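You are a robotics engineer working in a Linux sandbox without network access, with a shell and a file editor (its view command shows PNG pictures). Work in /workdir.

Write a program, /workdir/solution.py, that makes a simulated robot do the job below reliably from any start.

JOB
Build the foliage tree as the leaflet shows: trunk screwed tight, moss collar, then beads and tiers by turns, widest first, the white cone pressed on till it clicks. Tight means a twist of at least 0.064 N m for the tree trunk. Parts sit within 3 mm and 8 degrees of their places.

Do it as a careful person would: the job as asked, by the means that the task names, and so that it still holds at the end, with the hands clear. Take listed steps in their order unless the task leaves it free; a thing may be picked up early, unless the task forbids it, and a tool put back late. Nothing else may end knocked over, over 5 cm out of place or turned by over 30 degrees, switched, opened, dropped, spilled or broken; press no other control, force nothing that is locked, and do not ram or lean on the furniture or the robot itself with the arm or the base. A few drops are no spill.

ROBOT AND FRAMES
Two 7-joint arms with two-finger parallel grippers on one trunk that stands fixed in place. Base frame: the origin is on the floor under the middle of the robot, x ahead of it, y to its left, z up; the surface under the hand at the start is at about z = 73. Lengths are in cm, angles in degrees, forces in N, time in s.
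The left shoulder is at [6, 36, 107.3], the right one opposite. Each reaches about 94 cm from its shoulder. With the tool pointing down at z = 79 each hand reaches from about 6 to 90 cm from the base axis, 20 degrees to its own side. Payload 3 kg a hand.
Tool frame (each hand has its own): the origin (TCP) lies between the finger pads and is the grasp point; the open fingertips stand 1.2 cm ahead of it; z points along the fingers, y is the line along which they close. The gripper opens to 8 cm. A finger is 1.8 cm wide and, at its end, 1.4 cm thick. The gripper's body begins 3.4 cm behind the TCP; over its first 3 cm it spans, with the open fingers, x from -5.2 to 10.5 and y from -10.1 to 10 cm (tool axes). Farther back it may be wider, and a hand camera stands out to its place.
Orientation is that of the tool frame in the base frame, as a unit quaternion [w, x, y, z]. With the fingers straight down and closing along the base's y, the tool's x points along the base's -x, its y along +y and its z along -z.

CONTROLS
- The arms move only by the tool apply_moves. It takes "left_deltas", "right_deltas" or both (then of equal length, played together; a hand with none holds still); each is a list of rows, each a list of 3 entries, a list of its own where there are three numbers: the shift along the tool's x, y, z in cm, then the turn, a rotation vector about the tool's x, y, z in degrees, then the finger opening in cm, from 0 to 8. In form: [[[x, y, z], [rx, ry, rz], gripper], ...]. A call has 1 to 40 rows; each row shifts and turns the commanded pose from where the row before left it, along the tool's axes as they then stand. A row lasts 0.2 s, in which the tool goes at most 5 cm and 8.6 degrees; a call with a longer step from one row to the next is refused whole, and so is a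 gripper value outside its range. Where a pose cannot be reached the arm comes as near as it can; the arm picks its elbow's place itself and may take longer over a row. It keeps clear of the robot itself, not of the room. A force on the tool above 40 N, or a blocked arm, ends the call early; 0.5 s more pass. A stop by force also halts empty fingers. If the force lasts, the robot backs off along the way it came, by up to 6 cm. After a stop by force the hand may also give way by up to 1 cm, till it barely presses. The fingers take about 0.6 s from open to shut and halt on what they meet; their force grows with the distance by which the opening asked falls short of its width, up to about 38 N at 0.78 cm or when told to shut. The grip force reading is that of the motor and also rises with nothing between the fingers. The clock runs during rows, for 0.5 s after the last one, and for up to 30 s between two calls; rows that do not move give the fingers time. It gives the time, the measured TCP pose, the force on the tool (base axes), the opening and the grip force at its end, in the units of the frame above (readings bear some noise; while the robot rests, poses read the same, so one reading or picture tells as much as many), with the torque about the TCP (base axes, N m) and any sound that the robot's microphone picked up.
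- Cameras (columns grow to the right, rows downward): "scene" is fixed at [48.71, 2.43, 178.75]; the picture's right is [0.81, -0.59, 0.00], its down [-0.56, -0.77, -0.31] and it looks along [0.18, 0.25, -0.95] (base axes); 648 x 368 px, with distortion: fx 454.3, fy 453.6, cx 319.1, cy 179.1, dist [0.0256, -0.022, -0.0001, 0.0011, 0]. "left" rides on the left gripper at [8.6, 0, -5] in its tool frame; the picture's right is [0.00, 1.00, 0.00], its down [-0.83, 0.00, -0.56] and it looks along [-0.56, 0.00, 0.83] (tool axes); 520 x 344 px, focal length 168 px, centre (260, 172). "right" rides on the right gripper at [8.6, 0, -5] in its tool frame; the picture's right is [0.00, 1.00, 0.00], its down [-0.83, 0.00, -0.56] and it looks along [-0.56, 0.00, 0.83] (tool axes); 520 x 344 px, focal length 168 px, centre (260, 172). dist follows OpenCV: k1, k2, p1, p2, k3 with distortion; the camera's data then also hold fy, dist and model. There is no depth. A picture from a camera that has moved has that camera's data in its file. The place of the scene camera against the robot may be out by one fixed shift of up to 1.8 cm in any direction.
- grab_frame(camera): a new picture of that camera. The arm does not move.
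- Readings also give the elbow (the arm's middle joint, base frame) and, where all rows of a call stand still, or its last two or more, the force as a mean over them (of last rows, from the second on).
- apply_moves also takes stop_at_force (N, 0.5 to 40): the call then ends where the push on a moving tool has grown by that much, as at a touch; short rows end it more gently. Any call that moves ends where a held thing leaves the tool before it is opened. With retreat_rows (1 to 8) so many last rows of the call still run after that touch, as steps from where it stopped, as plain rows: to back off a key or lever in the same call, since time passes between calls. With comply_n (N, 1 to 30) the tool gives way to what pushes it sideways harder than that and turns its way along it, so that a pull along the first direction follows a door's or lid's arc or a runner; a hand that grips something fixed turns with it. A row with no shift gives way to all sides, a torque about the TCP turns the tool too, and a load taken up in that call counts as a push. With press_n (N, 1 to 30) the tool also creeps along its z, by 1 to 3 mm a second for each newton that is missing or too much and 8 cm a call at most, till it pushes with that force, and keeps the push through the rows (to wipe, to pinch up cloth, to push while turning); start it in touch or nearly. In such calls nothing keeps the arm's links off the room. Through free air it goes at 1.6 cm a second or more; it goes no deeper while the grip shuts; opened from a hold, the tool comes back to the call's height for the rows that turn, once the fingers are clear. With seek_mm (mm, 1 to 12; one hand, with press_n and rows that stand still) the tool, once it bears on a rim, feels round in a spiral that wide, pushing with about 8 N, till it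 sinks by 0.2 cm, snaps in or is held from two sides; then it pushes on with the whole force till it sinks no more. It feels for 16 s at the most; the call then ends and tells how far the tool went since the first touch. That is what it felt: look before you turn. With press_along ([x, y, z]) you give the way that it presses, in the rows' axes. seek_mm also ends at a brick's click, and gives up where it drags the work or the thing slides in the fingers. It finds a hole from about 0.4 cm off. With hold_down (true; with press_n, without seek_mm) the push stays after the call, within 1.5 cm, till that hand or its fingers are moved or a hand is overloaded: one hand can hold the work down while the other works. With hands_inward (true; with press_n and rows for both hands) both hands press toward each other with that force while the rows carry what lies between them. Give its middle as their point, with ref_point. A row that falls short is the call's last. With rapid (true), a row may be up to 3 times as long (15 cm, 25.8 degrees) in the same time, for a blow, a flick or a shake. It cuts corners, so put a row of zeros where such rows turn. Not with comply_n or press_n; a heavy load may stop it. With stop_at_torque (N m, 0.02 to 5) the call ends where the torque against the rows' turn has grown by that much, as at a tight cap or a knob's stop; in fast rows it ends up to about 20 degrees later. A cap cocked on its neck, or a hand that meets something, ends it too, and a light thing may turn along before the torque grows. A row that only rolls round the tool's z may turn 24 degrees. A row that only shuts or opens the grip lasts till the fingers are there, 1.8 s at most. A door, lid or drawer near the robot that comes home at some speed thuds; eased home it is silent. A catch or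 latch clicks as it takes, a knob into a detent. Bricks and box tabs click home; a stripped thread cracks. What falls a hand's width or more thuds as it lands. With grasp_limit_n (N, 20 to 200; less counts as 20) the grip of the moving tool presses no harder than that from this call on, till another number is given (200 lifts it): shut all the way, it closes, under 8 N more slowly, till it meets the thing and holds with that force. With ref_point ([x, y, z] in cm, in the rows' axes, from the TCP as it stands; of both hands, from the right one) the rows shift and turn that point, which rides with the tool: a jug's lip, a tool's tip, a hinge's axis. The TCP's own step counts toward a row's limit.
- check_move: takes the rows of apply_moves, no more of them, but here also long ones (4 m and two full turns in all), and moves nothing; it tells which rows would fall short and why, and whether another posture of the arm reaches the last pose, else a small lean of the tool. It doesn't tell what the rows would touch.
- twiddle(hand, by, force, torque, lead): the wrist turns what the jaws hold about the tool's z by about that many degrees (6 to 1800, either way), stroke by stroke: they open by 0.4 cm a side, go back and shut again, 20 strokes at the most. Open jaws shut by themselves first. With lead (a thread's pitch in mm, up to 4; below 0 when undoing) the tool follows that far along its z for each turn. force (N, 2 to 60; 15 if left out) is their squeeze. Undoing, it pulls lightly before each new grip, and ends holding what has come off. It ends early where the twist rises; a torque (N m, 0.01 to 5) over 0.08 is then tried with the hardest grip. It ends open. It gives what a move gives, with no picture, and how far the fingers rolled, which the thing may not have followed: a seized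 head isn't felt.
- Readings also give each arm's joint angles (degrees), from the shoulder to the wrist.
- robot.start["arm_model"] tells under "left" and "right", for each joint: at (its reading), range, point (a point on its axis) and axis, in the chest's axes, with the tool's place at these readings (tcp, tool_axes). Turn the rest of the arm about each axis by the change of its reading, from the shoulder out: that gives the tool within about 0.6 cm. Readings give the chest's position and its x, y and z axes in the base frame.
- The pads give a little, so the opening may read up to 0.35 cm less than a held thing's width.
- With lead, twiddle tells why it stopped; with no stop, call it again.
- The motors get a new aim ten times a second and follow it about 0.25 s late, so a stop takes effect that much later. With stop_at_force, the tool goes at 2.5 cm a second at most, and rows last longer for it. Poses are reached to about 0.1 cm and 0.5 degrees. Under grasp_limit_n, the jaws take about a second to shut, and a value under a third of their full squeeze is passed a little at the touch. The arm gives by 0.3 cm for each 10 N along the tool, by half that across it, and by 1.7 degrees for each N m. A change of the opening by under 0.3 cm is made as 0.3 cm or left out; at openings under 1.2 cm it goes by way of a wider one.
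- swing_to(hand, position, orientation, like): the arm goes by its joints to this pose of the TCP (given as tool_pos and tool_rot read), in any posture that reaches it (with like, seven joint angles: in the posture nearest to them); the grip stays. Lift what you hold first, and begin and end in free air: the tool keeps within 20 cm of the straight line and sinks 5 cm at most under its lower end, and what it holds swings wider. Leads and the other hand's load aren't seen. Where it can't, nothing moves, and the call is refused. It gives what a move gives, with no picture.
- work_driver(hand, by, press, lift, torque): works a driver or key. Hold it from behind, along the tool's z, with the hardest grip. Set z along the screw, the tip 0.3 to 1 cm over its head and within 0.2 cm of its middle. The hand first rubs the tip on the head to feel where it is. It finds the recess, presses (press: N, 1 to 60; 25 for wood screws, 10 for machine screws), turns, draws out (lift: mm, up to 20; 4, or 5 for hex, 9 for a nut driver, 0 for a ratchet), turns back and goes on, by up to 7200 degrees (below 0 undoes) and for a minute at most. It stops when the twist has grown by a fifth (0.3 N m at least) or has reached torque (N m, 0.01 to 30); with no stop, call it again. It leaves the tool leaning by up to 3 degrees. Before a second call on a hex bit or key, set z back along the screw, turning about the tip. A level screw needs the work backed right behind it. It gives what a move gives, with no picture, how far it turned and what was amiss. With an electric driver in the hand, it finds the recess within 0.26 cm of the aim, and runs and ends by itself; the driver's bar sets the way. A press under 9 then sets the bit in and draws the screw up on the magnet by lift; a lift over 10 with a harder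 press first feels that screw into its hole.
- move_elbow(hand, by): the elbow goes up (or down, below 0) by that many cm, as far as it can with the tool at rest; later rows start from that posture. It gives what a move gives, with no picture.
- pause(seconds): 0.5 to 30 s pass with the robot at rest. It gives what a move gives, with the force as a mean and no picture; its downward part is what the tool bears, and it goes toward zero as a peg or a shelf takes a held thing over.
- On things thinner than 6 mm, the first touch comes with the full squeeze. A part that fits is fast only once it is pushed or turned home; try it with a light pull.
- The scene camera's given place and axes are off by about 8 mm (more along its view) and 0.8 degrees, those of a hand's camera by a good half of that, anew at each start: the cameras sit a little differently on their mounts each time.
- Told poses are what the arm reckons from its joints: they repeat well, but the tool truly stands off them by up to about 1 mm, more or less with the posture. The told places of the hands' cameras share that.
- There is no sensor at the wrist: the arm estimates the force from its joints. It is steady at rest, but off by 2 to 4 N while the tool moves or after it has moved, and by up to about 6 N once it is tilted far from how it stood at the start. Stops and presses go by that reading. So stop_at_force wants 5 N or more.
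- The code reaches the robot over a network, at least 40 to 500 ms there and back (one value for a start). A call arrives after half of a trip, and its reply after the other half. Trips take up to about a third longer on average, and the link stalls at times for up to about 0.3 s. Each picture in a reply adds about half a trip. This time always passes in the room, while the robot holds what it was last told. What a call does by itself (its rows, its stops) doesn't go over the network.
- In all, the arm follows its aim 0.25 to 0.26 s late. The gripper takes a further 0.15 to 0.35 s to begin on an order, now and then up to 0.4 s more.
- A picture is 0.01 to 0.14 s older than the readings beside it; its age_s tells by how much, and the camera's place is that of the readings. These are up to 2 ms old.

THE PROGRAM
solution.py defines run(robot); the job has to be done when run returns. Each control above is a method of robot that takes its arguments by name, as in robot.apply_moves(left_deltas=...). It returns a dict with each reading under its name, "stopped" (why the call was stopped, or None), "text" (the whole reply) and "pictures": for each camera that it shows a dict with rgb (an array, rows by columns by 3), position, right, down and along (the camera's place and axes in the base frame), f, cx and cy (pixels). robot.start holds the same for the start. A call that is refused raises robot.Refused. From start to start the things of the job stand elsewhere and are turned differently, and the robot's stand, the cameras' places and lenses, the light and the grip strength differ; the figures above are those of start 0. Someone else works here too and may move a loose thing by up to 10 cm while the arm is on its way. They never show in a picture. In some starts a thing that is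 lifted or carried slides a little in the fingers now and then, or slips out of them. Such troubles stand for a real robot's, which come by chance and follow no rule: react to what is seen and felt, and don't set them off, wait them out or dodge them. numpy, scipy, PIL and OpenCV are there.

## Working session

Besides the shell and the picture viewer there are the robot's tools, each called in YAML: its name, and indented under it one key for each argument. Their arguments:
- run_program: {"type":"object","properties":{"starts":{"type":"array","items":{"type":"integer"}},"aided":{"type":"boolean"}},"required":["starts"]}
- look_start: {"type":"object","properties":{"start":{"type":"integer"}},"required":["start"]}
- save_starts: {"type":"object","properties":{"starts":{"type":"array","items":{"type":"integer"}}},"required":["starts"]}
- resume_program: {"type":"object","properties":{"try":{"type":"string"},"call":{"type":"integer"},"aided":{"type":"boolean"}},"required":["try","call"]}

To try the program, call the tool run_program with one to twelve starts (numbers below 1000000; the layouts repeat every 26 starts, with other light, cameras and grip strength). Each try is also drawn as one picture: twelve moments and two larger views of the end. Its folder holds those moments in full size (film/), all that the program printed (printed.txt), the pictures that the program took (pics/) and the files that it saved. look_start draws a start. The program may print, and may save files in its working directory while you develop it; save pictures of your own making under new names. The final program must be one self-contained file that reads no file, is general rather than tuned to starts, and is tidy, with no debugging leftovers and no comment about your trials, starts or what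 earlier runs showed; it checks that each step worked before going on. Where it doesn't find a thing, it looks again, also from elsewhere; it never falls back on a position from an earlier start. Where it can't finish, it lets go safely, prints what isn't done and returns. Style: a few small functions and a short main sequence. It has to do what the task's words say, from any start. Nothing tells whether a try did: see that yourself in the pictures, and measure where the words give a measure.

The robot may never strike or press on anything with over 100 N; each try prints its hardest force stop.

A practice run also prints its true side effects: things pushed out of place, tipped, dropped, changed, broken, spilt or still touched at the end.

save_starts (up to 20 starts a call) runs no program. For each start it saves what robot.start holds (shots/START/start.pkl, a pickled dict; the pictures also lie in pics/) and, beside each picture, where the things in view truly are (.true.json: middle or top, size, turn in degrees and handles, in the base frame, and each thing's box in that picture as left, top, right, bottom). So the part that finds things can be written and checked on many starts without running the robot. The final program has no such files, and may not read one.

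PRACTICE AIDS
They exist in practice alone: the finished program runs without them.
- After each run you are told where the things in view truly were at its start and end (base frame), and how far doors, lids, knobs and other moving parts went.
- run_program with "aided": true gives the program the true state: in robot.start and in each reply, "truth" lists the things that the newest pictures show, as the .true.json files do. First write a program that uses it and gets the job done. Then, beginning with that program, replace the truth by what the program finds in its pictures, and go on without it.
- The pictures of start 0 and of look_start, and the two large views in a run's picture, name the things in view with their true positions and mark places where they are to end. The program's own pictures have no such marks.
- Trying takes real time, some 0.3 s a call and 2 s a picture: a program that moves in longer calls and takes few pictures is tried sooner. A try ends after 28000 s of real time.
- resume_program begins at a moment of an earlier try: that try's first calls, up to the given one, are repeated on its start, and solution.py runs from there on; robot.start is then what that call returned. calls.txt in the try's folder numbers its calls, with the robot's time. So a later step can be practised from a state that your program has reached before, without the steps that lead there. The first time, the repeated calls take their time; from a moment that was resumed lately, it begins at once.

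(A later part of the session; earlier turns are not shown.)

```bash
cd /workdir; sed -n 420,760p solution.py
```

```text
    def rows(self, rows, **options):
        return self.call("apply_moves", **{self.side + "_deltas": rows}, **options)

    def move(self, pos, rot=None, step=3.5, **options):
        """Go straight to a pose, 'step' cm a row. Returns why it stopped short, or None."""
        start, shift = self.rot, pos - self.pos
        turn = Rotation.from_matrix(start.T @ (start if rot is None else rot)).as_rotvec()
        n = int(max(1, np.ceil(np.linalg.norm(shift) / step), np.ceil(np.degrees(np.linalg.norm(turn)) / 7)))
        rows = [[((start @ Rotation.from_rotvec(turn * i / n).as_matrix()).T @ shift / n).tolist(),
                 np.degrees(turn / n).tolist(), float(self.opening)] for i in range(n)]
        return next(filter(None, (self.rows(rows[i:i + 40], **options) for i in range(0, n, 40))), None)

    def go(self, pos, rot=None, force=12):
        """A move among the things, which ends at any touch."""
        require(not self.move(pos, rot, stop_at_force=force), self.state["stopped"])

    def rise(self, level):
        require(self.pos[2] > level - 1 or not self.move(np.r_[self.pos[:2], level]), self.state["stopped"])

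    def feel(self, drop, step=0.25, force=6):
        """Go down slowly till the hand or its load touches."""
        return self.move(self.pos - drop * UP, step=step, stop_at_force=force)

    def rest(self):
        self.call("pause", seconds=0.5)

    def settle(self, pos, rot, point=(0, 0, 0)):
        """Bring a point of the tool to pos as exactly as the arm can."""
        for turn in (rot, None):
            self.go(pos - (self.rot if turn is None else turn) @ point, turn)
            self.rest()
            if apart(self.pos + self.rot @ point, pos) < 0.07:
                break

    def swing(self, stances, high):
        """Go, at the level 'high', to over the first stance that there is a way to. Returns that stance, or None."""
        for stance in islice(stances, 20):
            self.rise(high)
            quaternion = np.roll(Rotation.from_matrix(stance.rot).as_quat(), 1)
            with suppress(self.robot.Refused):
                stopped = self.call("swing_to", hand=self.side, position=np.r_[stance.pos[:2], high].tolist(),
                                    orientation=quaternion.tolist(), like=stance.posture.tolist())
                require(not stopped, stopped)
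                return stance
        return None

    def park(self, high):
        """Rise to the level 'high' and draw back toward the shoulder."""
        self.move(np.r_[self.pos[:2], max(high, self.pos[2])])
        self.move(self.shoulder + [38, np.copysign(6, self.shoulder[1]), 1])

    def grip(self, opening):
        self.opening = min(opening, 8)
        self.rows([[[0, 0, 0], [0, 0, 0], float(self.opening)]])

    def look(self):
        self.rest()
        return View(self.robot.grab_frame(camera=self.side)["pictures"][self.side], self.pos, self.rot, self.mount)

    def look_from(self, pos, rot):
        self.go(pos, rot)
        return self.look()


# ------------------------------------------------------------------------------------------------------------ looking


class Bench:
    """What is known of the board, the tree and the loose parts, and the looks that find it out."""

    high = property(lambda self: self.floor + 29)
    shoulder = property(lambda self: self.floor + BASE.height + SHOULDER)
    pin = property(lambda self: self.floor + BASE.height + TRUNK.height)
    seat = property(lambda self: self.tree(self.done + 1)[-1])
    edges = property(lambda self: np.c_[self.ahead, np.cross(UP, self.ahead)])

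    def __init__(self, robot):
        self.robot, self.arm, self.idle = robot, Arm(robot, "left"), Arm(robot, "right")
        self.done, self.setbacks, self.calibrated = 0, 0, False  # parts on the tree; setbacks in a row
        self.home, self.ahead = self.arm.shoulder, LEVEL[0]
        self.floor, self.wall = TABLE + BOARD, np.array([0, 0, 0, 99])  # the board's level; the leaflet's plane
        self.middle = self.half = self.wood = self.base = None
        self.views, self.loose, self.holder = [], [], []

    def tree(self, count):
        """The base and the first 'count' parts at their places."""
        parts, level = [Part.at(BASE, np.r_[self.base, self.floor])], self.floor + BASE.height
        for kind in ORDER[:count]:
            parts.append(Part.at(kind, np.r_[self.base, level]))
            level += kind.height * (kind is not TRUNK)
        return parts

    def others(self, part=None):
        return [other for other in self.loose if other is not part] + self.tree(self.done)

    def room(self, things):
        return self.holder + columns(things), self.floor, self.wall

    def plan(self, places, rots, cost, opening, things):
        return self.arm.plan(np.broadcast_to(places, (len(rots), 3)), rots, cost, self.high, opening, self.room(things))

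    def margin(self, points):
        """How far inside the board's edge the points lie."""
        return np.min(self.half - np.abs((points - self.middle) @ self.edges), -1)

    def resting(self, kind, place, axis=UP):
        """A part that stands or lies on the board, or on the table beside it."""
        rise = kind.rest + kind.height / 2 if axis[2] else kind.radius
        return Part.about(kind, np.r_[place[:2], self.floor - BOARD * (self.margin(place) < 0) + rise], axis)

    def laid_flat(self, part):
        return self.resting(part.kind, part.middle, UP if part.stands else compass(bearing(part.axis)))

    def nearest(self, part):
        """The gap between a loose part and the nearest other thing, and the way from there to the part."""
        things = np.array(self.holder + columns(self.others(part)))
        gaps = (apart(np.array(columns([part]))[:, None], things) - things[:, 2]).min(0) - part.kind.radius
        return gaps.min(), compass(bearing(part.foot[:2] - things[gaps.argmin(), :2]))

    def leans(self, part):
        """Whether a loose part may rest on some other thing."""
        return not part.stands if part.kind is TRUNK else self.nearest(part)[0] < 0.2

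    def look_down(self, aim):
        rots = attitude(YAWS, 30)
        stances = self.plan(np.r_[aim[:2], self.high] - 14 * self.ahead, rots, -8 * rots[:, :, 2] @ self.ahead, 8, [])
        require(self.arm.swing(stances, self.high), "the arm can't get to where it would look from")
        return self.arm.look()

    def look_closely(self, point):
        """Two views of a point, from its left and right and from as low as the things allow."""
        things = [part.padded(1.2, 1.2) for part in self.loose] + self.tree(self.done)
        for rise, lean in product(range(0, 24, 4), (15, 35)):
            rots = attitude(YAWS, lean)
            sweep = [self.plan(point + rise * UP + rots @ [0, side, -4], rots, -8 * rots[:, :, 2] @ self.ahead, 8, things)
                     for side in (-4, 0, 4)]
            sweep = [[stance for stance in stances if stance.room > 1.5] for stances in sweep]
            clear = set.intersection(*({stance.index for stance in stances} for stances in sweep))
            stance = self.arm.swing((stance for stance in sweep[0] if stance.index in clear), self.high)
            if stance:
                return [self.arm.look_from(stance.pos + side * stance.rot[:, 1], stance.rot) for side in (0, 8)]
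        raise OutOfReach("the arm can't get to where it would look from")

    def find_board(self):
        """Seek the board ahead and to either side, till it is seen from over its middle. The leaflet is behind it."""
        for aim in self.home + [(66, -10, 0), (66, -45, 0), (60, 25, 0)]:
            for _ in range(3):
                patch = wood_patch(self.look_down(aim), chart(aim, (40, 60), self.floor))
                if not patch:
                    break
                corners, self.wood = patch
                short, long = sorted(np.diff(corners[:3], axis=0), key=np.linalg.norm)
                middle, self.ahead = np.r_[corners.mean(0), 0], np.r_[unit(short) * np.sign(short[0]), 0]
                if apart(aim, middle) < 4:
                    self.middle, self.half = middle, np.linalg.norm([short, long], axis=1) / 2
                    normal, foot = 0.45 * UP - 0.89 * self.ahead, middle + (self.half[0] + 2) * self.ahead
                    self.wall = np.r_[normal, -normal @ (foot + (self.floor - 1) * UP)]
                    return
                aim = middle
        raise Setback("the board is not in sight")

    def spot(self, kind, levels, hidden=(), near=None, **shape):
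        """The likeliest place for a thing of this kind in the overhead views, and its likeness there."""
        views = [view.without(hidden, self.floor) for view in self.views]
        grid = chart(self.middle, np.abs(self.edges[:2]) @ self.half + 12, self.floor)
        score = np.mean([likeness(views, kind, grid + level * UP, **shape) for level in levels], 0)
        ground = kind._replace(colours={"table", "wood", "gold"} - set(kind.colours))
        score = np.where(self.margin(grid) > 0, score, np.minimum(score, -likeness(views, ground, grid, **shape)) - 0.1)
        rivals = [other for other in self.loose if (other.kind in TIERS) == (kind in TIERS)]
        score -= sum(apart(grid, other.foot) < other.kind.radius + 0.7 for other in rivals)
        score -= (grid @ self.wall[:3] + self.wall[3] < 1) | (near is not None and apart(grid, near) > 11)
        return grid.reshape(-1, 3)[score.argmax()], score.max()

    def survey(self, sighted):
        """Look over the whole board, after a setback from elsewhere, for the parts that are still loose."""
        shift, spread = ((0, 0.55), (3, 0.4), (-4, 0.7))[self.setbacks % 3]
        middle, along = self.middle + shift * self.ahead, spread * self.half[1] * self.edges[:, 1]
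        self.views, self.loose = [self.look_down(middle + side * along) for side in (0, 1, -1)], []
        for view in self.views:
            view.name_colours(self.wood)
        if not sighted:
            self.find_base()
        if not self.done:
            self.find_trunk()
        hidden = columns(self.others()) + self.holder
        for kind in sorted(ORDER[max(1, self.done):], key=lambda kind: -kind.radius):
            foot, score = self.spot(kind, [1.2 if kind in TIERS else 0.7], hidden)
            if score > (0.2 if kind is CONE and self.margin(foot) > 0 else 0.32):
                self.loose.append(self.resting(kind, foot))
                hidden += [(*foot[:2], 0.8, self.floor + 2)] * (kind in TIERS)
            elif kind not in TIERS:
                self.find_stray(kind)

    def find_base(self):
        crown, level = (CROWN, 6.5) if TIERS[0] in ORDER[:self.done] else (BASE, 3.7)
        foot, score = self.spot(crown, [level], near=self.base)
        require(score > 0.4, "the tree's base is not in sight")
        if not self.done or apart(foot, self.base) > 2.5:
            self.base = foot[:2]
            require(not self.done, "the tree has been moved")

    def find_trunk(self):
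        """The trunk stands in its holder or on the base, or else it lies somewhere."""
        foot = self.spot(TRUNK, range(5, 15))[0]
        on_base = apart(foot, self.base) < BASE.radius
        trunk, score = fit(self.views, Part.at(TRUNK, foot + on_base * (BASE.height + 0.3) * UP), 1.5 * LEVEL)
        if score < 0.55:
            heading, middle, _ = best((heading, *self.spot(TRUNK, [1, 2.5], span=7, heading=heading))
                                      for heading in range(0, 180, 10))
            lying = Part.about(TRUNK, middle + 2 * UP, compass(heading))
            trunk, score = best([(trunk, score), fit(self.views, lying, 1.5 * np.eye(3), 0.3)])
        require(score > 0.4, "the trunk is not in sight")
        if trunk.stands and not self.holder:
            self.holder = [(*foot[:2], 3, self.floor + HOLDER)]
        self.loose.append(trunk)

    def find_stray(self, kind):
        """Seek a small part on top of other things; the cone by its gold and its white end in turn."""
        known = self.tree(self.done)[1:2] + [part for part in self.loose if part.kind in (kind, TRUNK)]
        look, levels = kind, np.arange(0, self.seat.foot[2] - self.floor + 1.5)
        if kind is CONE and self.setbacks % 2:
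            look, levels = kind._replace(colours=("grey",)), levels[:3]
        hidden = columns(known) + self.holder
        level, foot, score = best((z, *self.spot(look, [z], hidden, self.base if z > 3 else None)) for z in levels)
        if score > 0.3:
            self.loose.append(Part.at(kind, foot + (level - 0.7) * UP))

    def odd_poses(self, views, part, flat):
        """Fits of a part that does not simply stand on the board: lying, raised or, a tier, aslant."""
        kind, guesses = part.kind, [part, Part(part.kind, part.ends + UP if part.stands else part.ends[::-1])]
        if part.stands and kind in (BEAD, CONE):
            axes = compass(bearing(self.home - part.foot) + np.arange(-75, 90 if kind is BEAD else 270, 30))
            guesses += [Part.at(kind, part.foot + kind.radius * UP - back * axis, axis)
                        for axis, back in product(axes, np.arange(0.6, kind.height, 2.3))]
        fits = [fit(views, guess, np.diag([1, 1, 1.6]), 0.35 * (not guess.stands)) for guess in guesses]
        if kind in TIERS and not flat:
            slope = self.nearest(part)[1] / kind.radius
            guesses = [Part.at(kind, part.foot + rise * UP, unit(UP + rise * slope)) for rise in np.arange(0, 3.3, 0.8)]
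            fits += [fit(views, guess, np.diag([2.2, 2.2, 0.4])) for guess in guesses]
        return [(each, score) for each, score in fits if each.middle[2] > self.laid_flat(each).middle[2] - 0.5]

    def examine(self, part):
        """Single out a loose part, and see from close by how it stands or lies."""
        kind, flat, self.loose = part.kind, not self.leans(part), [other for other in self.loose if other is not part]
        top = part.ends[1] + 3 * UP * (kind in TIERS and not flat) if part.stands else part.middle + 6 * UP
        views = self.look_closely(top)
        found, score = fit(views, part, 1.2 * LEVEL, profile=TIP if kind is TRUNK and flat else None)
        fits = [(found, score + 0.03 * flat)]
        if not flat or score < 0.55 and kind is not TRUNK:
            fits += self.odd_poses(views, part, flat)
        found, score = best((each, score + 0.05 * (each.stands and kind is BEAD)) for each, score in fits)
        require(score > (0.53 if kind in TIERS else 0.42), f"the {kind.name} has gone from its place")
        off_level = np.abs(self.laid_flat(found).ends - found.ends)[:, 2].max()
        return self.laid_flat(found) if off_level < (0.7 if flat else 0.4) else found

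    def calibrate(self):
        """Feel the board's level beside the collar, and find the camera's mount from views of it from two sides."""
        arm, collar, views = self.arm, next((part for part in self.loose if part.kind is COLLAR), None), []
        require(collar, "the moss collar is not in sight")
        things = [part.padded(5) if part.kind is TRUNK else part for part in self.others(collar)]
        collar = fit(self.views, collar, [*(1.5 * LEVEL), 3 * UP])[0]
        places, rots, _ = grips(collar)
        stances = self.plan(places, rots, 3 * np.abs(rots[:, 2, 0]), 8, things)
        for _ in range(2):
            stance = arm.swing(stances, self.high)
            require(stance, "there is no room to look round the moss collar")
            for side, rise in ((0, 16), (-5, 7), (5, 7), (0, 3)):
                views.append(arm.look_from(stance.pos + side * stance.rot[:, 1] + rise * UP, stance.rot))
            stances = [opposite for opposite in stances if opposite.rot[:, 1] @ stance.rot[:, 1] < -0.9]
        require(arm.feel(5, step=0.15), "the fingers did not find the board")
        arm.rest()
        floor = arm.pos[2] - tip_drop(arm.rot)
        arm.rise(arm.pos[2] + 5)
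        mount, worst = solve_mount(views, Part.at(COLLAR, np.r_[collar.foot[:2], floor]), arm.mount)
        require(worst < 6, "the views of the moss collar disagree")
        arm.mount, self.floor, self.calibrated = mount, floor, True

    def sight_trunk(self, views):
        """Measure where the trunk stands. False if it isn't about where it was."""
        profile = ((0.76, 13.4),) + TIP[1:] if self.seat.foot[2] > self.shoulder - 3 else TIP
        tip, score = best(fit(views, self.tree(1)[1], reach * LEVEL, profile=profile) for reach in (1.2, 2.5))
        if score > 0.57:
            self.base = tip.foot[:2]
        return score > 0.57

    def inspect(self):
        """Look at the tree, and count the next part as done if it is home. False if the tree isn't where it was."""
        cone = ORDER[self.done] is CONE
        views = self.look_closely(np.r_[self.base, self.pin + 4 * cone])
        sighted = cone and is_home(views, self.seat, self.wood) or self.sight_trunk(views)
        if sighted and is_home(views, self.seat, self.wood) and (self.arm.snapped or not cone):
            self.done += 1
        return sighted


# ----------------------------------------------------------------------------------------------------------- handling

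AROUND = np.r_[[0 * UP], 0.16 * compass(np.arange(0, 360, 60)), 0.32 * compass(np.arange(0, 360, 40))]


class Handler(Bench):
    """Taking, carrying and setting down parts."""

    load = property(lambda self: Part(self.held.kind, self.arm.pos + self.held.ends @ self.arm.rot.T))
    holding = property(lambda self: self.held is not None and self.arm.gap > 0.6 * self.held.kind.width)

    def __init__(self, robot):
        super().__init__(robot)
        self.held = self.source = self.taken = None  # the part in the tool frame; where it was; the tool's axes then
        self.tried = []  # the tool's axes in grips that failed

    def deliveries(self, held, rot, goal, things):
        """The stances that bring a part, taken with the tool axes rot, to its goal."""
        heading, axis, yaws = bearing(rot @ held.axis), UP, YAWS
        if not goal.stands:
            axis, yaws = compass(heading), bearing(goal.axis) - heading + np.array([-20, 0, 20])
        rots = Rotation.from_rotvec(np.outer(yaws, UP), degrees=True).as_matrix() @ turning(rot @ held.axis, axis) @ rot
        return self.plan(goal.foot - rots @ held.foot, rots, np.zeros(len(rots)), held.kind.width + 1.2, things)

    def approaches(self, part, things, tried=()):
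        """The stances in which the part can be gripped among the things; those like the ones tried come late."""
        places, rots, cost = grips(part)
        cost += sum(1.5 * np.prod(np.sum(rots * rot, 1), 1) ** 4 for rot in tried)
        return self.plan(places, rots, cost, part.kind.width + 1.6, [other.short_of(part) for other in things])

    def choose(self, part, goal, things):
        """The stances in which to take the part so that it can be brought to its goal."""
        serves = {}
        for stance in self.approaches(part, self.others(), self.tried):
            held = part.in_tool(stance.pos, stance.rot)
            hold = tuple(held.ends.round(1).ravel())
            if hold not in serves:
                serves[hold] = self.deliveries(held, stance.rot, goal, things)
            if serves[hold]:
                yield stance

    def take(self, part, goal, things):
        """Look at the part once more from just above it, and grip it. False if no grip would get it to its goal."""
        arm, kind, tall = self.arm, part.kind, part.kind is TRUNK and part.stands
        stance = arm.swing(self.choose(part, goal, things), self.high)
```

```bash
cd /workdir; sed -n 760,1040p solution.py
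```

```text
        stance = arm.swing(self.choose(part, goal, things), self.high)
        if not stance:
            return False
        self.tried.append(stance.rot)
        view = arm.look_from(stance.pos + (7 if tall else 4.5) * UP, stance.rot)
        found, score = fit([view], part, 0.8 * LEVEL, profile=TIP if tall else None)
        require(score > 0.42, f"the {kind.name} has gone from its place")
        pos, arm.opening = stance.pos + found.foot - part.foot, kind.width + 1.6
        arm.settle(pos + (3 if tall else 1.2) * UP, stance.rot)
        arm.feel(arm.pos[2] - pos[2], step=0.3)
        require(arm.pos[2] - pos[2] < 0.8, f"the fingers landed on something by the {kind.name}")
        self.seize(found)
        self.source, self.tried = found, []
        return True

    def seize(self, part):
        """Shut the fingers on the part, which brings it to the middle between them."""
        arm = self.arm
        arm.grip(0)
        require(-0.6 < arm.gap - part.kind.width < 0.3, f"the fingers missed the {part.kind.name}")
        self.taken, self.held = arm.rot, Part(part.kind, part.in_tool(arm.pos, arm.rot).ends * [1, 0, 1])

    def carry(self, goal, level, things):
        """Bring the held part's foot to a level over its goal."""
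        stance = self.arm.swing(self.deliveries(self.held, self.taken, goal, things), self.high)
        require(stance, f"the {goal.kind.name} can't be brought to its place")
        self.arm.settle(np.r_[goal.foot[:2], level], stance.rot, self.held.foot)

    def glide(self, goal):
        """Carry the held part low to over its goal, so that it can't fall far. False if no way is clear."""
        arm, room = self.arm, self.room([part.padded(2, 2) for part in self.others()])
        stances = self.deliveries(self.held, self.taken, goal, self.others())
        stances.sort(key=lambda stance: -np.sum(stance.rot * arm.rot))
        for rise, stance in product((5, 10, 15), stances[:24]):
            pos = stance.pos + rise * UP
            if pos[2] > arm.pos[2] + 3 and stance.room > 2 and arm.has_way(pos, stance.rot, room):
                arm.rise(pos[2])
                arm.go(pos, stance.rot, force=20)
                return True
        return False

    def touch_off(self, level, side, lift):
        """Feel for a known level that far to one side, to learn how far the held part has slid in the fingers."""
        arm = self.arm
        arm.settle(arm.pos + side * arm.rot[:, 1], arm.rot)
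        touched = arm.feel(self.load.foot[2] - level + 0.7, step=0.2)
        require(touched and self.holding, f"the {self.held.kind.name} finds no footing")
        arm.rest()
        self.held = Part(self.held.kind, self.held.ends - (self.load.foot[2] - level) * arm.rot[2])
        arm.go(arm.pos + lift * UP)

    def lower(self, goal, rim):
        """Lower the held part from over a rim toward its goal, feeling round till it is well past the rim."""
        rot, level = turning(self.load.axis, goal.axis) @ self.arm.rot, rim + 0.6
        for offset in AROUND:
            self.arm.settle(np.r_[goal.foot[:2], level] + offset, rot, self.held.foot)
            self.arm.feel(level - goal.foot[2], step=0.2)
            require(self.holding, f"the {goal.kind.name} slipped out")
            if self.load.foot[2] < max(goal.foot[2] + 0.7, rim - 1.8):
                return
            level = self.load.foot[2] + 0.4
        raise Setback(f"the {goal.kind.name} does not go on")

    def release(self):
        """Let go, rise clear and open wide."""
        self.arm.grip(self.held.kind.width + 1.4 if self.held else max(self.arm.opening, self.arm.gap + 1.4))
        self.held = None
        self.arm.move(np.r_[self.arm.pos[:2], min(self.high, self.arm.pos[2] + 6)])
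        self.arm.opening = 8

    def set_down(self, goal):
        """Put the held part on the board, or the trunk into its holder."""
        level = goal.foot[2]
        if goal.kind not in (BEAD, CONE) or not self.glide(goal):
            self.carry(goal, level + HOLDER + 1.5, self.others())
        if any(apart(goal.foot, np.array(holder)) < 1 for holder in self.holder):
            self.lower(Part(goal.kind, goal.ends + UP), level + HOLDER + 0.5)
        self.arm.feel(self.load.foot[2] - level + (2 if goal.kind is TRUNK else -0.05))
        self.release()

    def recover(self):
        """Put back what the hand still holds, and get it free."""
        with suppress(Setback, self.robot.Refused):
            if self.holding:
                self.set_down(self.source)
        if self.holding:
            self.arm.feel(self.arm.pos[2] - self.floor, step=0.5)
        self.release()

    def free_places(self, part):
        """Clear places on the board: first those near the working arm and off the edge, last those behind the tree."""
        grid = chart(self.middle, (50, 50), self.floor)[::6, ::6].reshape(-1, 3)
        things = np.array(self.holder + columns(self.others()))
        free = (apart(grid[:, None], things) - things[:, 2]).min(1) > max(part.kind.radius, 4.3) + 1
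        grid = grid[free & (self.margin(grid) > 4.3) & (apart(grid, self.base) > 18.3)]
        behind = (grid[:, :2] - self.base) @ self.ahead[:2] > 8
        cost = apart(grid, self.home) + 0.3 * apart(grid, part.foot) + 30 * behind - 2 * self.margin(grid).clip(0, 9)
        return grid[np.argsort(cost)]

    def relocate(self, part):
        """Move a part to where it is easy to take. A lying trunk is stood up, a smaller part turned toward the arm."""
        for place in self.free_places(part)[::3]:
            axis = UP if part.stands or part.kind is TRUNK else compass(bearing(self.home - place))
            goal = self.resting(part.kind, place, axis)
            if self.take(part, goal, self.others()):
                return self.set_down(goal)
        raise OutOfReach(f"the {part.kind.name} is out of the hand's reach")

    def change_hands(self):
        self.arm.park(self.high)
        self.arm, self.idle = self.idle, self.arm

    def make_way(self, part):
        """For a part that the hand can't get at: move its neighbour aside, or have the other arm bring it."""
        body = np.array(columns([part]))
        near = [other for other in self.loose if apart(body, other.middle).min() < other.kind.radius + 4]
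        if near and self.setbacks % 2 == 0:
            self.loose.append(part)
            self.relocate(self.examine(near[self.setbacks // 2 % len(near)]))
            return
        self.change_hands()
        try:
            self.relocate(self.examine(part))
        finally:
            self.recover()
            self.change_hands()

    def cramped(self, due):
        """A part, besides the one due, that can be taken now but hardly once the tree has grown; or None."""
        parts = [part for part in self.loose if part.kind is not TRUNK and part is not due]
        for part in reversed(parts):
            grown = self.tree(max(i for i, kind in enumerate(ORDER) if kind is part.kind))
            later = self.approaches(part, [other for other in parts if other is not part] + grown)
            awkward = not later or later[0].room <= 2 or part.kind not in TIERS and self.leans(part)
            if awkward and self.approaches(part, self.others(part)):
                return part
        return None


# ----------------------------------------------------------------------------------------------------------- building


class Job(Handler):
    """The steps of the work."""

    def __init__(self, robot):
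        super().__init__(robot)
        self.rounds, self.fumbled = 0, False  # rounds since the tree last grew; whether a part may be on the tip

    def advance(self):
        """Check the last step, look over the board and do the next thing."""
        if self.middle is None:
            self.find_board()
        if self.done and self.fumbled:
            self.free_tip()
        sighted = self.done > 0 and self.inspect()
        if self.done == len(ORDER):
            return
        self.survey(sighted)
        if not self.calibrated:
            self.calibrate()
            return
        part = self.next_part()
        if part.stands and self.setbacks < 4 and self.rounds < 12 and (cramped := self.cramped(part)):
            self.relocate(self.examine(cramped))
        elif part.kind is TRUNK and part.stands and apart(part.foot, self.base) < 0.8:
            self.screw_trunk()
        else:
            self.fetch(part)

    def next_part(self):
        """Of the parts that could come next, the one most in the way; after many setbacks, the others in turn."""
        kind = ORDER[self.done]
        parts = [part for part in self.loose if part.kind is kind]
        parts.sort(key=lambda part: (not self.leans(part), apart(part.foot, self.base)))
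        self.fumbled = not parts
        require(parts, f"the {kind.name} is not in sight")
        return parts[max(0, self.setbacks - 4) % len(parts)]

    def fetch(self, part):
        """Take the part and put it on, or else get it to a better place."""
        kind, level = part.kind, self.seat.foot[2]
        level = level if kind in (TRUNK, CONE) else max(level + 0.2, self.pin - 3.9 - kind.tips)
        try:
            part, goal = self.examine(part), Part.at(kind, np.r_[self.base, level])
            things = [other for other in self.others() if other.kind is not TRUNK]
            if self.leans(part) or not self.take(part, goal, things):
                self.relocate(part)
                return
        except OutOfReach:
            self.make_way(part)
            return
        self.fumbled = True
        (self.stand_trunk if kind is TRUNK else self.mount_part)(goal, things)
        self.fumbled = False
        self.release()

    def stand_trunk(self, goal, things):
        """Stand the trunk on the base's stud."""
        arm, top = self.arm, self.floor + BASE.height
        self.carry(goal, top + STUD + 2, things)
        self.touch_off(top, 3, STUD + 0.8)
        view = arm.look()
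        trunk, score = fit([view], self.load, tilt=0.07, pivot=0.83, profile=FOOT)
        require(score > 0.4, "the trunk sits badly in the fingers")
        base, score = fit([view], self.tree(0)[0], 1.2 * LEVEL)
        require(score > 0.33, "the base has gone from its place")
        self.held = trunk.in_tool(arm.pos, arm.rot)
        self.lower(Part.at(TRUNK, np.r_[base.foot[:2], goal.foot[2]]), top + STUD)
        require(self.load.foot[2] > top + 0.22, "the trunk has missed the stud")

    def straddle(self, level, opening, turn=0):
        """Bring the fingers straight down round the trunk's tip, to have their ends at that level."""
        pos, rots = np.r_[self.base, level + 1.2], attitude(YAWS, 0)
        stances = self.plan(pos, rots, -3 * np.abs(rots[:, :, 1] @ compass(turn + 90)), opening, self.tree(0))
        stance = self.arm.swing(stances, self.high)
        require(stance, "the trunk is out of the hand's reach")
        self.arm.opening = opening
        self.arm.settle(pos + 4.5 * UP, stance.rot)
        self.arm.feel(4.5, step=0.3)

    def screw_trunk(self):
        views = self.look_closely(np.r_[self.base, self.pin + 0.4])
        require(self.sight_trunk(views), "the trunk is not standing on the base")
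        self.straddle(self.shoulder - 2.2, 6)
        turns = (self.arm.call("twiddle", hand=self.arm.side, by=1800, force=15, torque=0.11, lead=1.25) for _ in range(4))
        stopped = next(filter(None, turns), "")
        self.release()
        require("torque asked" in stopped, "the trunk does not get tight")
        self.done, self.fumbled = 1, False

    def mount_part(self, goal, things):
        """Thread a ring onto the trunk, to slide home from there, or put the cone on."""
        self.carry(goal, self.pin + 2, things)
        self.touch_off(self.pin, 0.85 if goal.kind is CONE else 1.1, 0.6)
        self.arm.snapped = False
        self.lower(goal, self.pin)
        if goal.kind is CONE:
            self.press_cone()

    def press_cone(self):
        for force in (25, 35):
            if not self.arm.snapped:
                self.arm.feel(1.2, step=0.1, force=force)
        require(self.arm.snapped, "the cone does not click")

    def free_tip(self):
        """Pinch at the tip from two sides: a fallen ring that is caught there is put back, the cone pressed on."""
        kind, self.fumbled = ORDER[self.done], False
        level = np.clip(self.seat.ends[1, 2] + 0.2, self.shoulder - 0.8, self.shoulder + 0.7)
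        for turn in (0, 90):
            self.straddle(level, kind.width + 2.4, turn)
            self.arm.grip(kind.width - 0.7)
            if self.arm.gap > kind.width - 0.45:
                self.seize(Part.at(kind, np.r_[self.base, self.arm.pos[2] - 1.2 - kind.tips]))
                if kind is CONE:
                    self.press_cone()
                    self.release()
                else:
                    self.recover()
                return
            self.release()


def run(robot):
    job, complaint = Job(robot), "no headway"
    job.idle.park(job.high)
    while job.done < len(ORDER) and job.rounds < 30:
        done = job.done
        try:
            job.advance()
            job.setbacks = 0
        except (Setback, robot.Refused) as trouble:
            complaint, job.setbacks = str(trouble), job.setbacks + 1
            print("Setback:", complaint)
            job.recover()
        job.rounds = 0 if job.done > done else job.rounds + 1
    job.arm.park(job.high + 4)
    left = ", ".join(kind.name for kind in ORDER[job.done:])
    print(f"Not done ({complaint}): {left}." if left else "The tree is built.")
```

```bash
cd /workdir; cat src/z_debug.py; cat dev/ed.py; ls dev
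```

```text
# ---------------------------------------------------------------- development logging
import pickle as _pickle, sys as _sys, time as _time, traceback as _tb
np.set_printoptions(precision=2, suppress=True, linewidth=200)
_LINES = []
_NAMES = {"moss collar": "moss collar", "spacer bead": "bead", "white cone topper": "white cone", "tree trunk": "trunk", "concrete tree base": "base",
          **{k + " tier": k + " tier" for k in ("widest", "wide", "middle", "narrow", "narrowest")}}
def note(*a):
    _LINES.append(' '.join(map(str, a)))
def _where():
    f = _sys._getframe(2); out = []
    while f:
        n = f.f_code.co_name
        if n in vars(Job) and n != 'advance' or n == 'solve_mount': out.append(n)
        f = f.f_back
    return '/'.join(out[::-1])
class Logged:
    def __init__(s, robot):
        s.r = robot; s.start = robot.start; s.Refused = robot.Refused; s.last = robot.start; s.log = []; s.n = 0; s.fits = []
        s.truth = robot.start.get('truth')
    def __getattr__(s, name):
        def f(**kw):
            s.n += 1
            try: r = getattr(s.r, name)(**kw)
            except s.Refused as e:
                note(f'  #{s.n} {name} REFUSED {e}'); raise
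            if r.get('truth') is not None: s.truth = r['truth']
            if name == 'grab_frame':
                p = r['pictures'][kw['camera']]
                s.log.append(dict(n=s.n, tag=_where(), cam=kw['camera'], done=JOB.done, mount=JOB.arm.mount, floor=JOB.floor, held=JOB.held and (JOB.held.kind.name, JOB.held.ends),
                                  pic={k: (cv2.imencode('.png', v)[1] if k == 'rgb' else v) for k, v in p.items()},
                                  state={k: v for k, v in s.last.items() if k not in ('pictures', 'truth', 'text', 'arm_model')}, truth=r.get('truth')))
            elif name != 'check_move':
                s.last = r
                extra = [l for l in r['text'].split('\n') if not l.startswith(('left', 'right', 'chest', 'clock', 'truth', 'stops so far'))]
                h = 'right' if 'right_deltas' in kw or kw.get('hand') == 'right' or name == 'pause' and JOB.arm.side == 'right' else 'left'
                note(f"  #{s.n} {r['clock']:.0f}s {name[:5]} {_where()[-24:]} {r[h+'_tool_pos']} gap {r[h+'_finger_gap']} F {r[h+'_force']} q {[round(a) for a in r[h+'_joint angles']]}", ' | '.join(e[:70] for e in extra))
            return r
        return f
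    def save(s):
        open('notes.txt', 'w').write('\n'.join(_LINES) + '\n')
        _pickle.dump(dict(log=s.log, fits=s.fits, start={k: v for k, v in s.start.items() if k != 'pictures'}), open('log.pkl', 'wb'))
def _true(kind, near):
    c = [t for t in LOG.truth or [] if _NAMES.get(t['name']) == kind.name]
    if not c: return ''
    t = min(c, key=lambda t: np.linalg.norm(np.array(t['centre']) - near.ends.mean(0)))
    return f"err {(near.ends.mean(0) - t['centre'])[:2]} top {near.ends[:, 2].max() - t['foot_top_z'][1]:.2f} tilt {t['tilt']}"
_fit = fit
def fit(views, part, *a, **k):
    p, sc = _fit(views, part, *a, **k); w = _where()
    if 'solve_mount' not in w:
        note(f'FIT {w} {p.kind.name} pic{len(LOG.log) - 1} score {sc:.2f} foot {p.foot} moved {p.foot - part.foot} axis {p.axis}', _true(p.kind, p))
        LOG.fits.append(dict(tag=w, pic=len(LOG.log) - 1, views=len(views), kind=p.kind.name, start=part.ends, ends=p.ends, score=sc))
    return p, sc
_solve = solve_mount
def solve_mount(views, target, mount):
    m, w = _solve(views, target, mount); note('MOUNT', m[:3], np.degrees(m[3:] - mount[3:]), 'worst %.1f' % w, 'floor %.2f' % target.foot[2]); return m, w
def _wrap(name, after=None):
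    old = getattr(Job, name)
    def new(self, *a, **k):
        r = old(self, *a, **k)
        if after: after(self, a, r)
        return r
    setattr(Job, name, new)
_init = Job.__init__
def _new_init(self, robot):
    global JOB
    JOB = self; _init(self, robot)
Job.__init__ = _new_init
_wrap('spot', lambda j, a, r: _SPOTS.append(f'{a[0].name[:9]}({r[0][0]:.1f},{r[0][1]:.1f}):{r[1]:.2f}'))
_SPOTS = []
_wrap('survey', lambda j, a, r: (note(f'SURVEY done={j.done} pic{len(LOG.log) - 1}', *_SPOTS), _SPOTS.clear()))
_wrap('find_board', lambda j, a, r: note('BOARD', j.middle, j.half, j.ahead, j.wood))
_swing = Arm.swing
def _new_swing(self, stances, high):
    r = _swing(self, stances, high)
    if 'look' not in _where(): note('SWING', _where(), r and f'room {r.room:.1f} z {r.rot[:, 2]} y {r.rot[:, 1]} q {r.posture.round()}')
    return r
Arm.swing = _new_swing
_stray = Job.find_stray
def _new_stray(self, kind):
    n, m = len(_SPOTS), len(self.loose); _stray(self, kind); top = max(_SPOTS[n:], key=lambda s: float(s.split(':')[1])); del _SPOTS[n:]
    _SPOTS.append(f'[stray {top} {self.loose[m:] and self.loose[-1].foot}]')
Job.find_stray = _new_stray
_wrap('examine', lambda j, a, r: note('EXAMINED', r.kind.name, r.foot, r.axis, _true(r.kind, r)))
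_wrap('inspect', lambda j, a, r: note('INSPECTED done', j.done, 'base', j.base))
_wrap('touch_off', lambda j, a, r: note('TOUCHED', j.held.kind.name, 'slid %.2f' % ((in_tool(j.source, *_TOOK[-1]).foot - j.held.foot) @ j.arm.rot[2]), j.load.foot))
_TOOK = []
_wrap('seize', lambda j, a, r: _TOOK.append((j.arm.pos, j.arm.rot)))
_wrap('glide', lambda j, a, r: note('GLIDE', a[0].kind.name, r, j.arm.pos, j.arm.joints))
_wrap('change_hands', lambda j, a, r: note('HANDS', j.arm.side))
_wrap('lower', lambda j, a, r: note('LOWERED', a[0].kind.name, j.load.foot, 'goal', a[0].foot))
_print = print
def print(*a):
    note('PRINT', *a); _print(f'[{LOG.n}]', *a)
_run = run
def run(robot):
    global LOG
    LOG = Logged(robot); t = _time.process_time()
    try: _run(LOG)
    except Exception as e: note(_tb.format_exc()); _print("CRASH", repr(e))
    finally: note('CPU', _time.process_time() - t); LOG.save()
def sub(f, a, b, n=1):
    s=open(f).read(); assert s.count(a)>=1, (f,a); assert n!=1 or s.count(a)==1,(f,a,s.count(a)); open(f,'w').write(s.replace(a,b))
def between(f,a,b,new):
    s=open(f).read(); i=s.index(a); j=s.index(b,i); open(f,'w').write(s[:i]+new+s[j:])
A,B,C,D,Z=('/workdir/src/'+n+'.py' for n in ('a_head','b_vision','c_motion','d_job','z_debug'))
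aided.py
c1.py
c2.py
c3.py
c4.py
c5.py
c6.py
c7.py
c8.py
collect.py
debug.py
drops_gen.py
e1.py
e2.py
e3.py
e4.py
e40.py
e41.py
e42.py
e43.py
e5.py
e50.py
e51.py
e52.py
e6.py
ed.py
kin.py
lib0.py
logs.py
m1.py
m10.py
m11.py
m2.py
m3.py
m4.py
m5.py
m6.out
m6.py
m7.py
m8.py
m9.py
mkdrops.py
mock.py
mont.py
motion.py
mounts.pkl
moves.py
n.sh
ov.py
ov2.py
plan0.py
plan1.py
plans.txt
rep.py
samples.py
t1.py
t2.py
t20.py
t21.py
t22.py
t23.py
t24.py
t25.py
t26.py
t27.py
t28.py
t29.py
t3.py
t30.py
t31.py
t32.py
t33.py
t34.py
t35.py
t36.py
t37.py
t38.py
t39.py
t4.py
t44.py
t45.py
t46.py
t47.py
t48.py
t49.py
t5.py
t50.py
t51.py
t52.py
t53.py
t54.py
t55.py
t56.py
t57.py
t58.py
t59.py
t6.py
t60.py
t61.py
t62.py
t63.py
t7.py
t8.py
t9.py
v1.py
vis0.py
vis1.py
vis2.py
```

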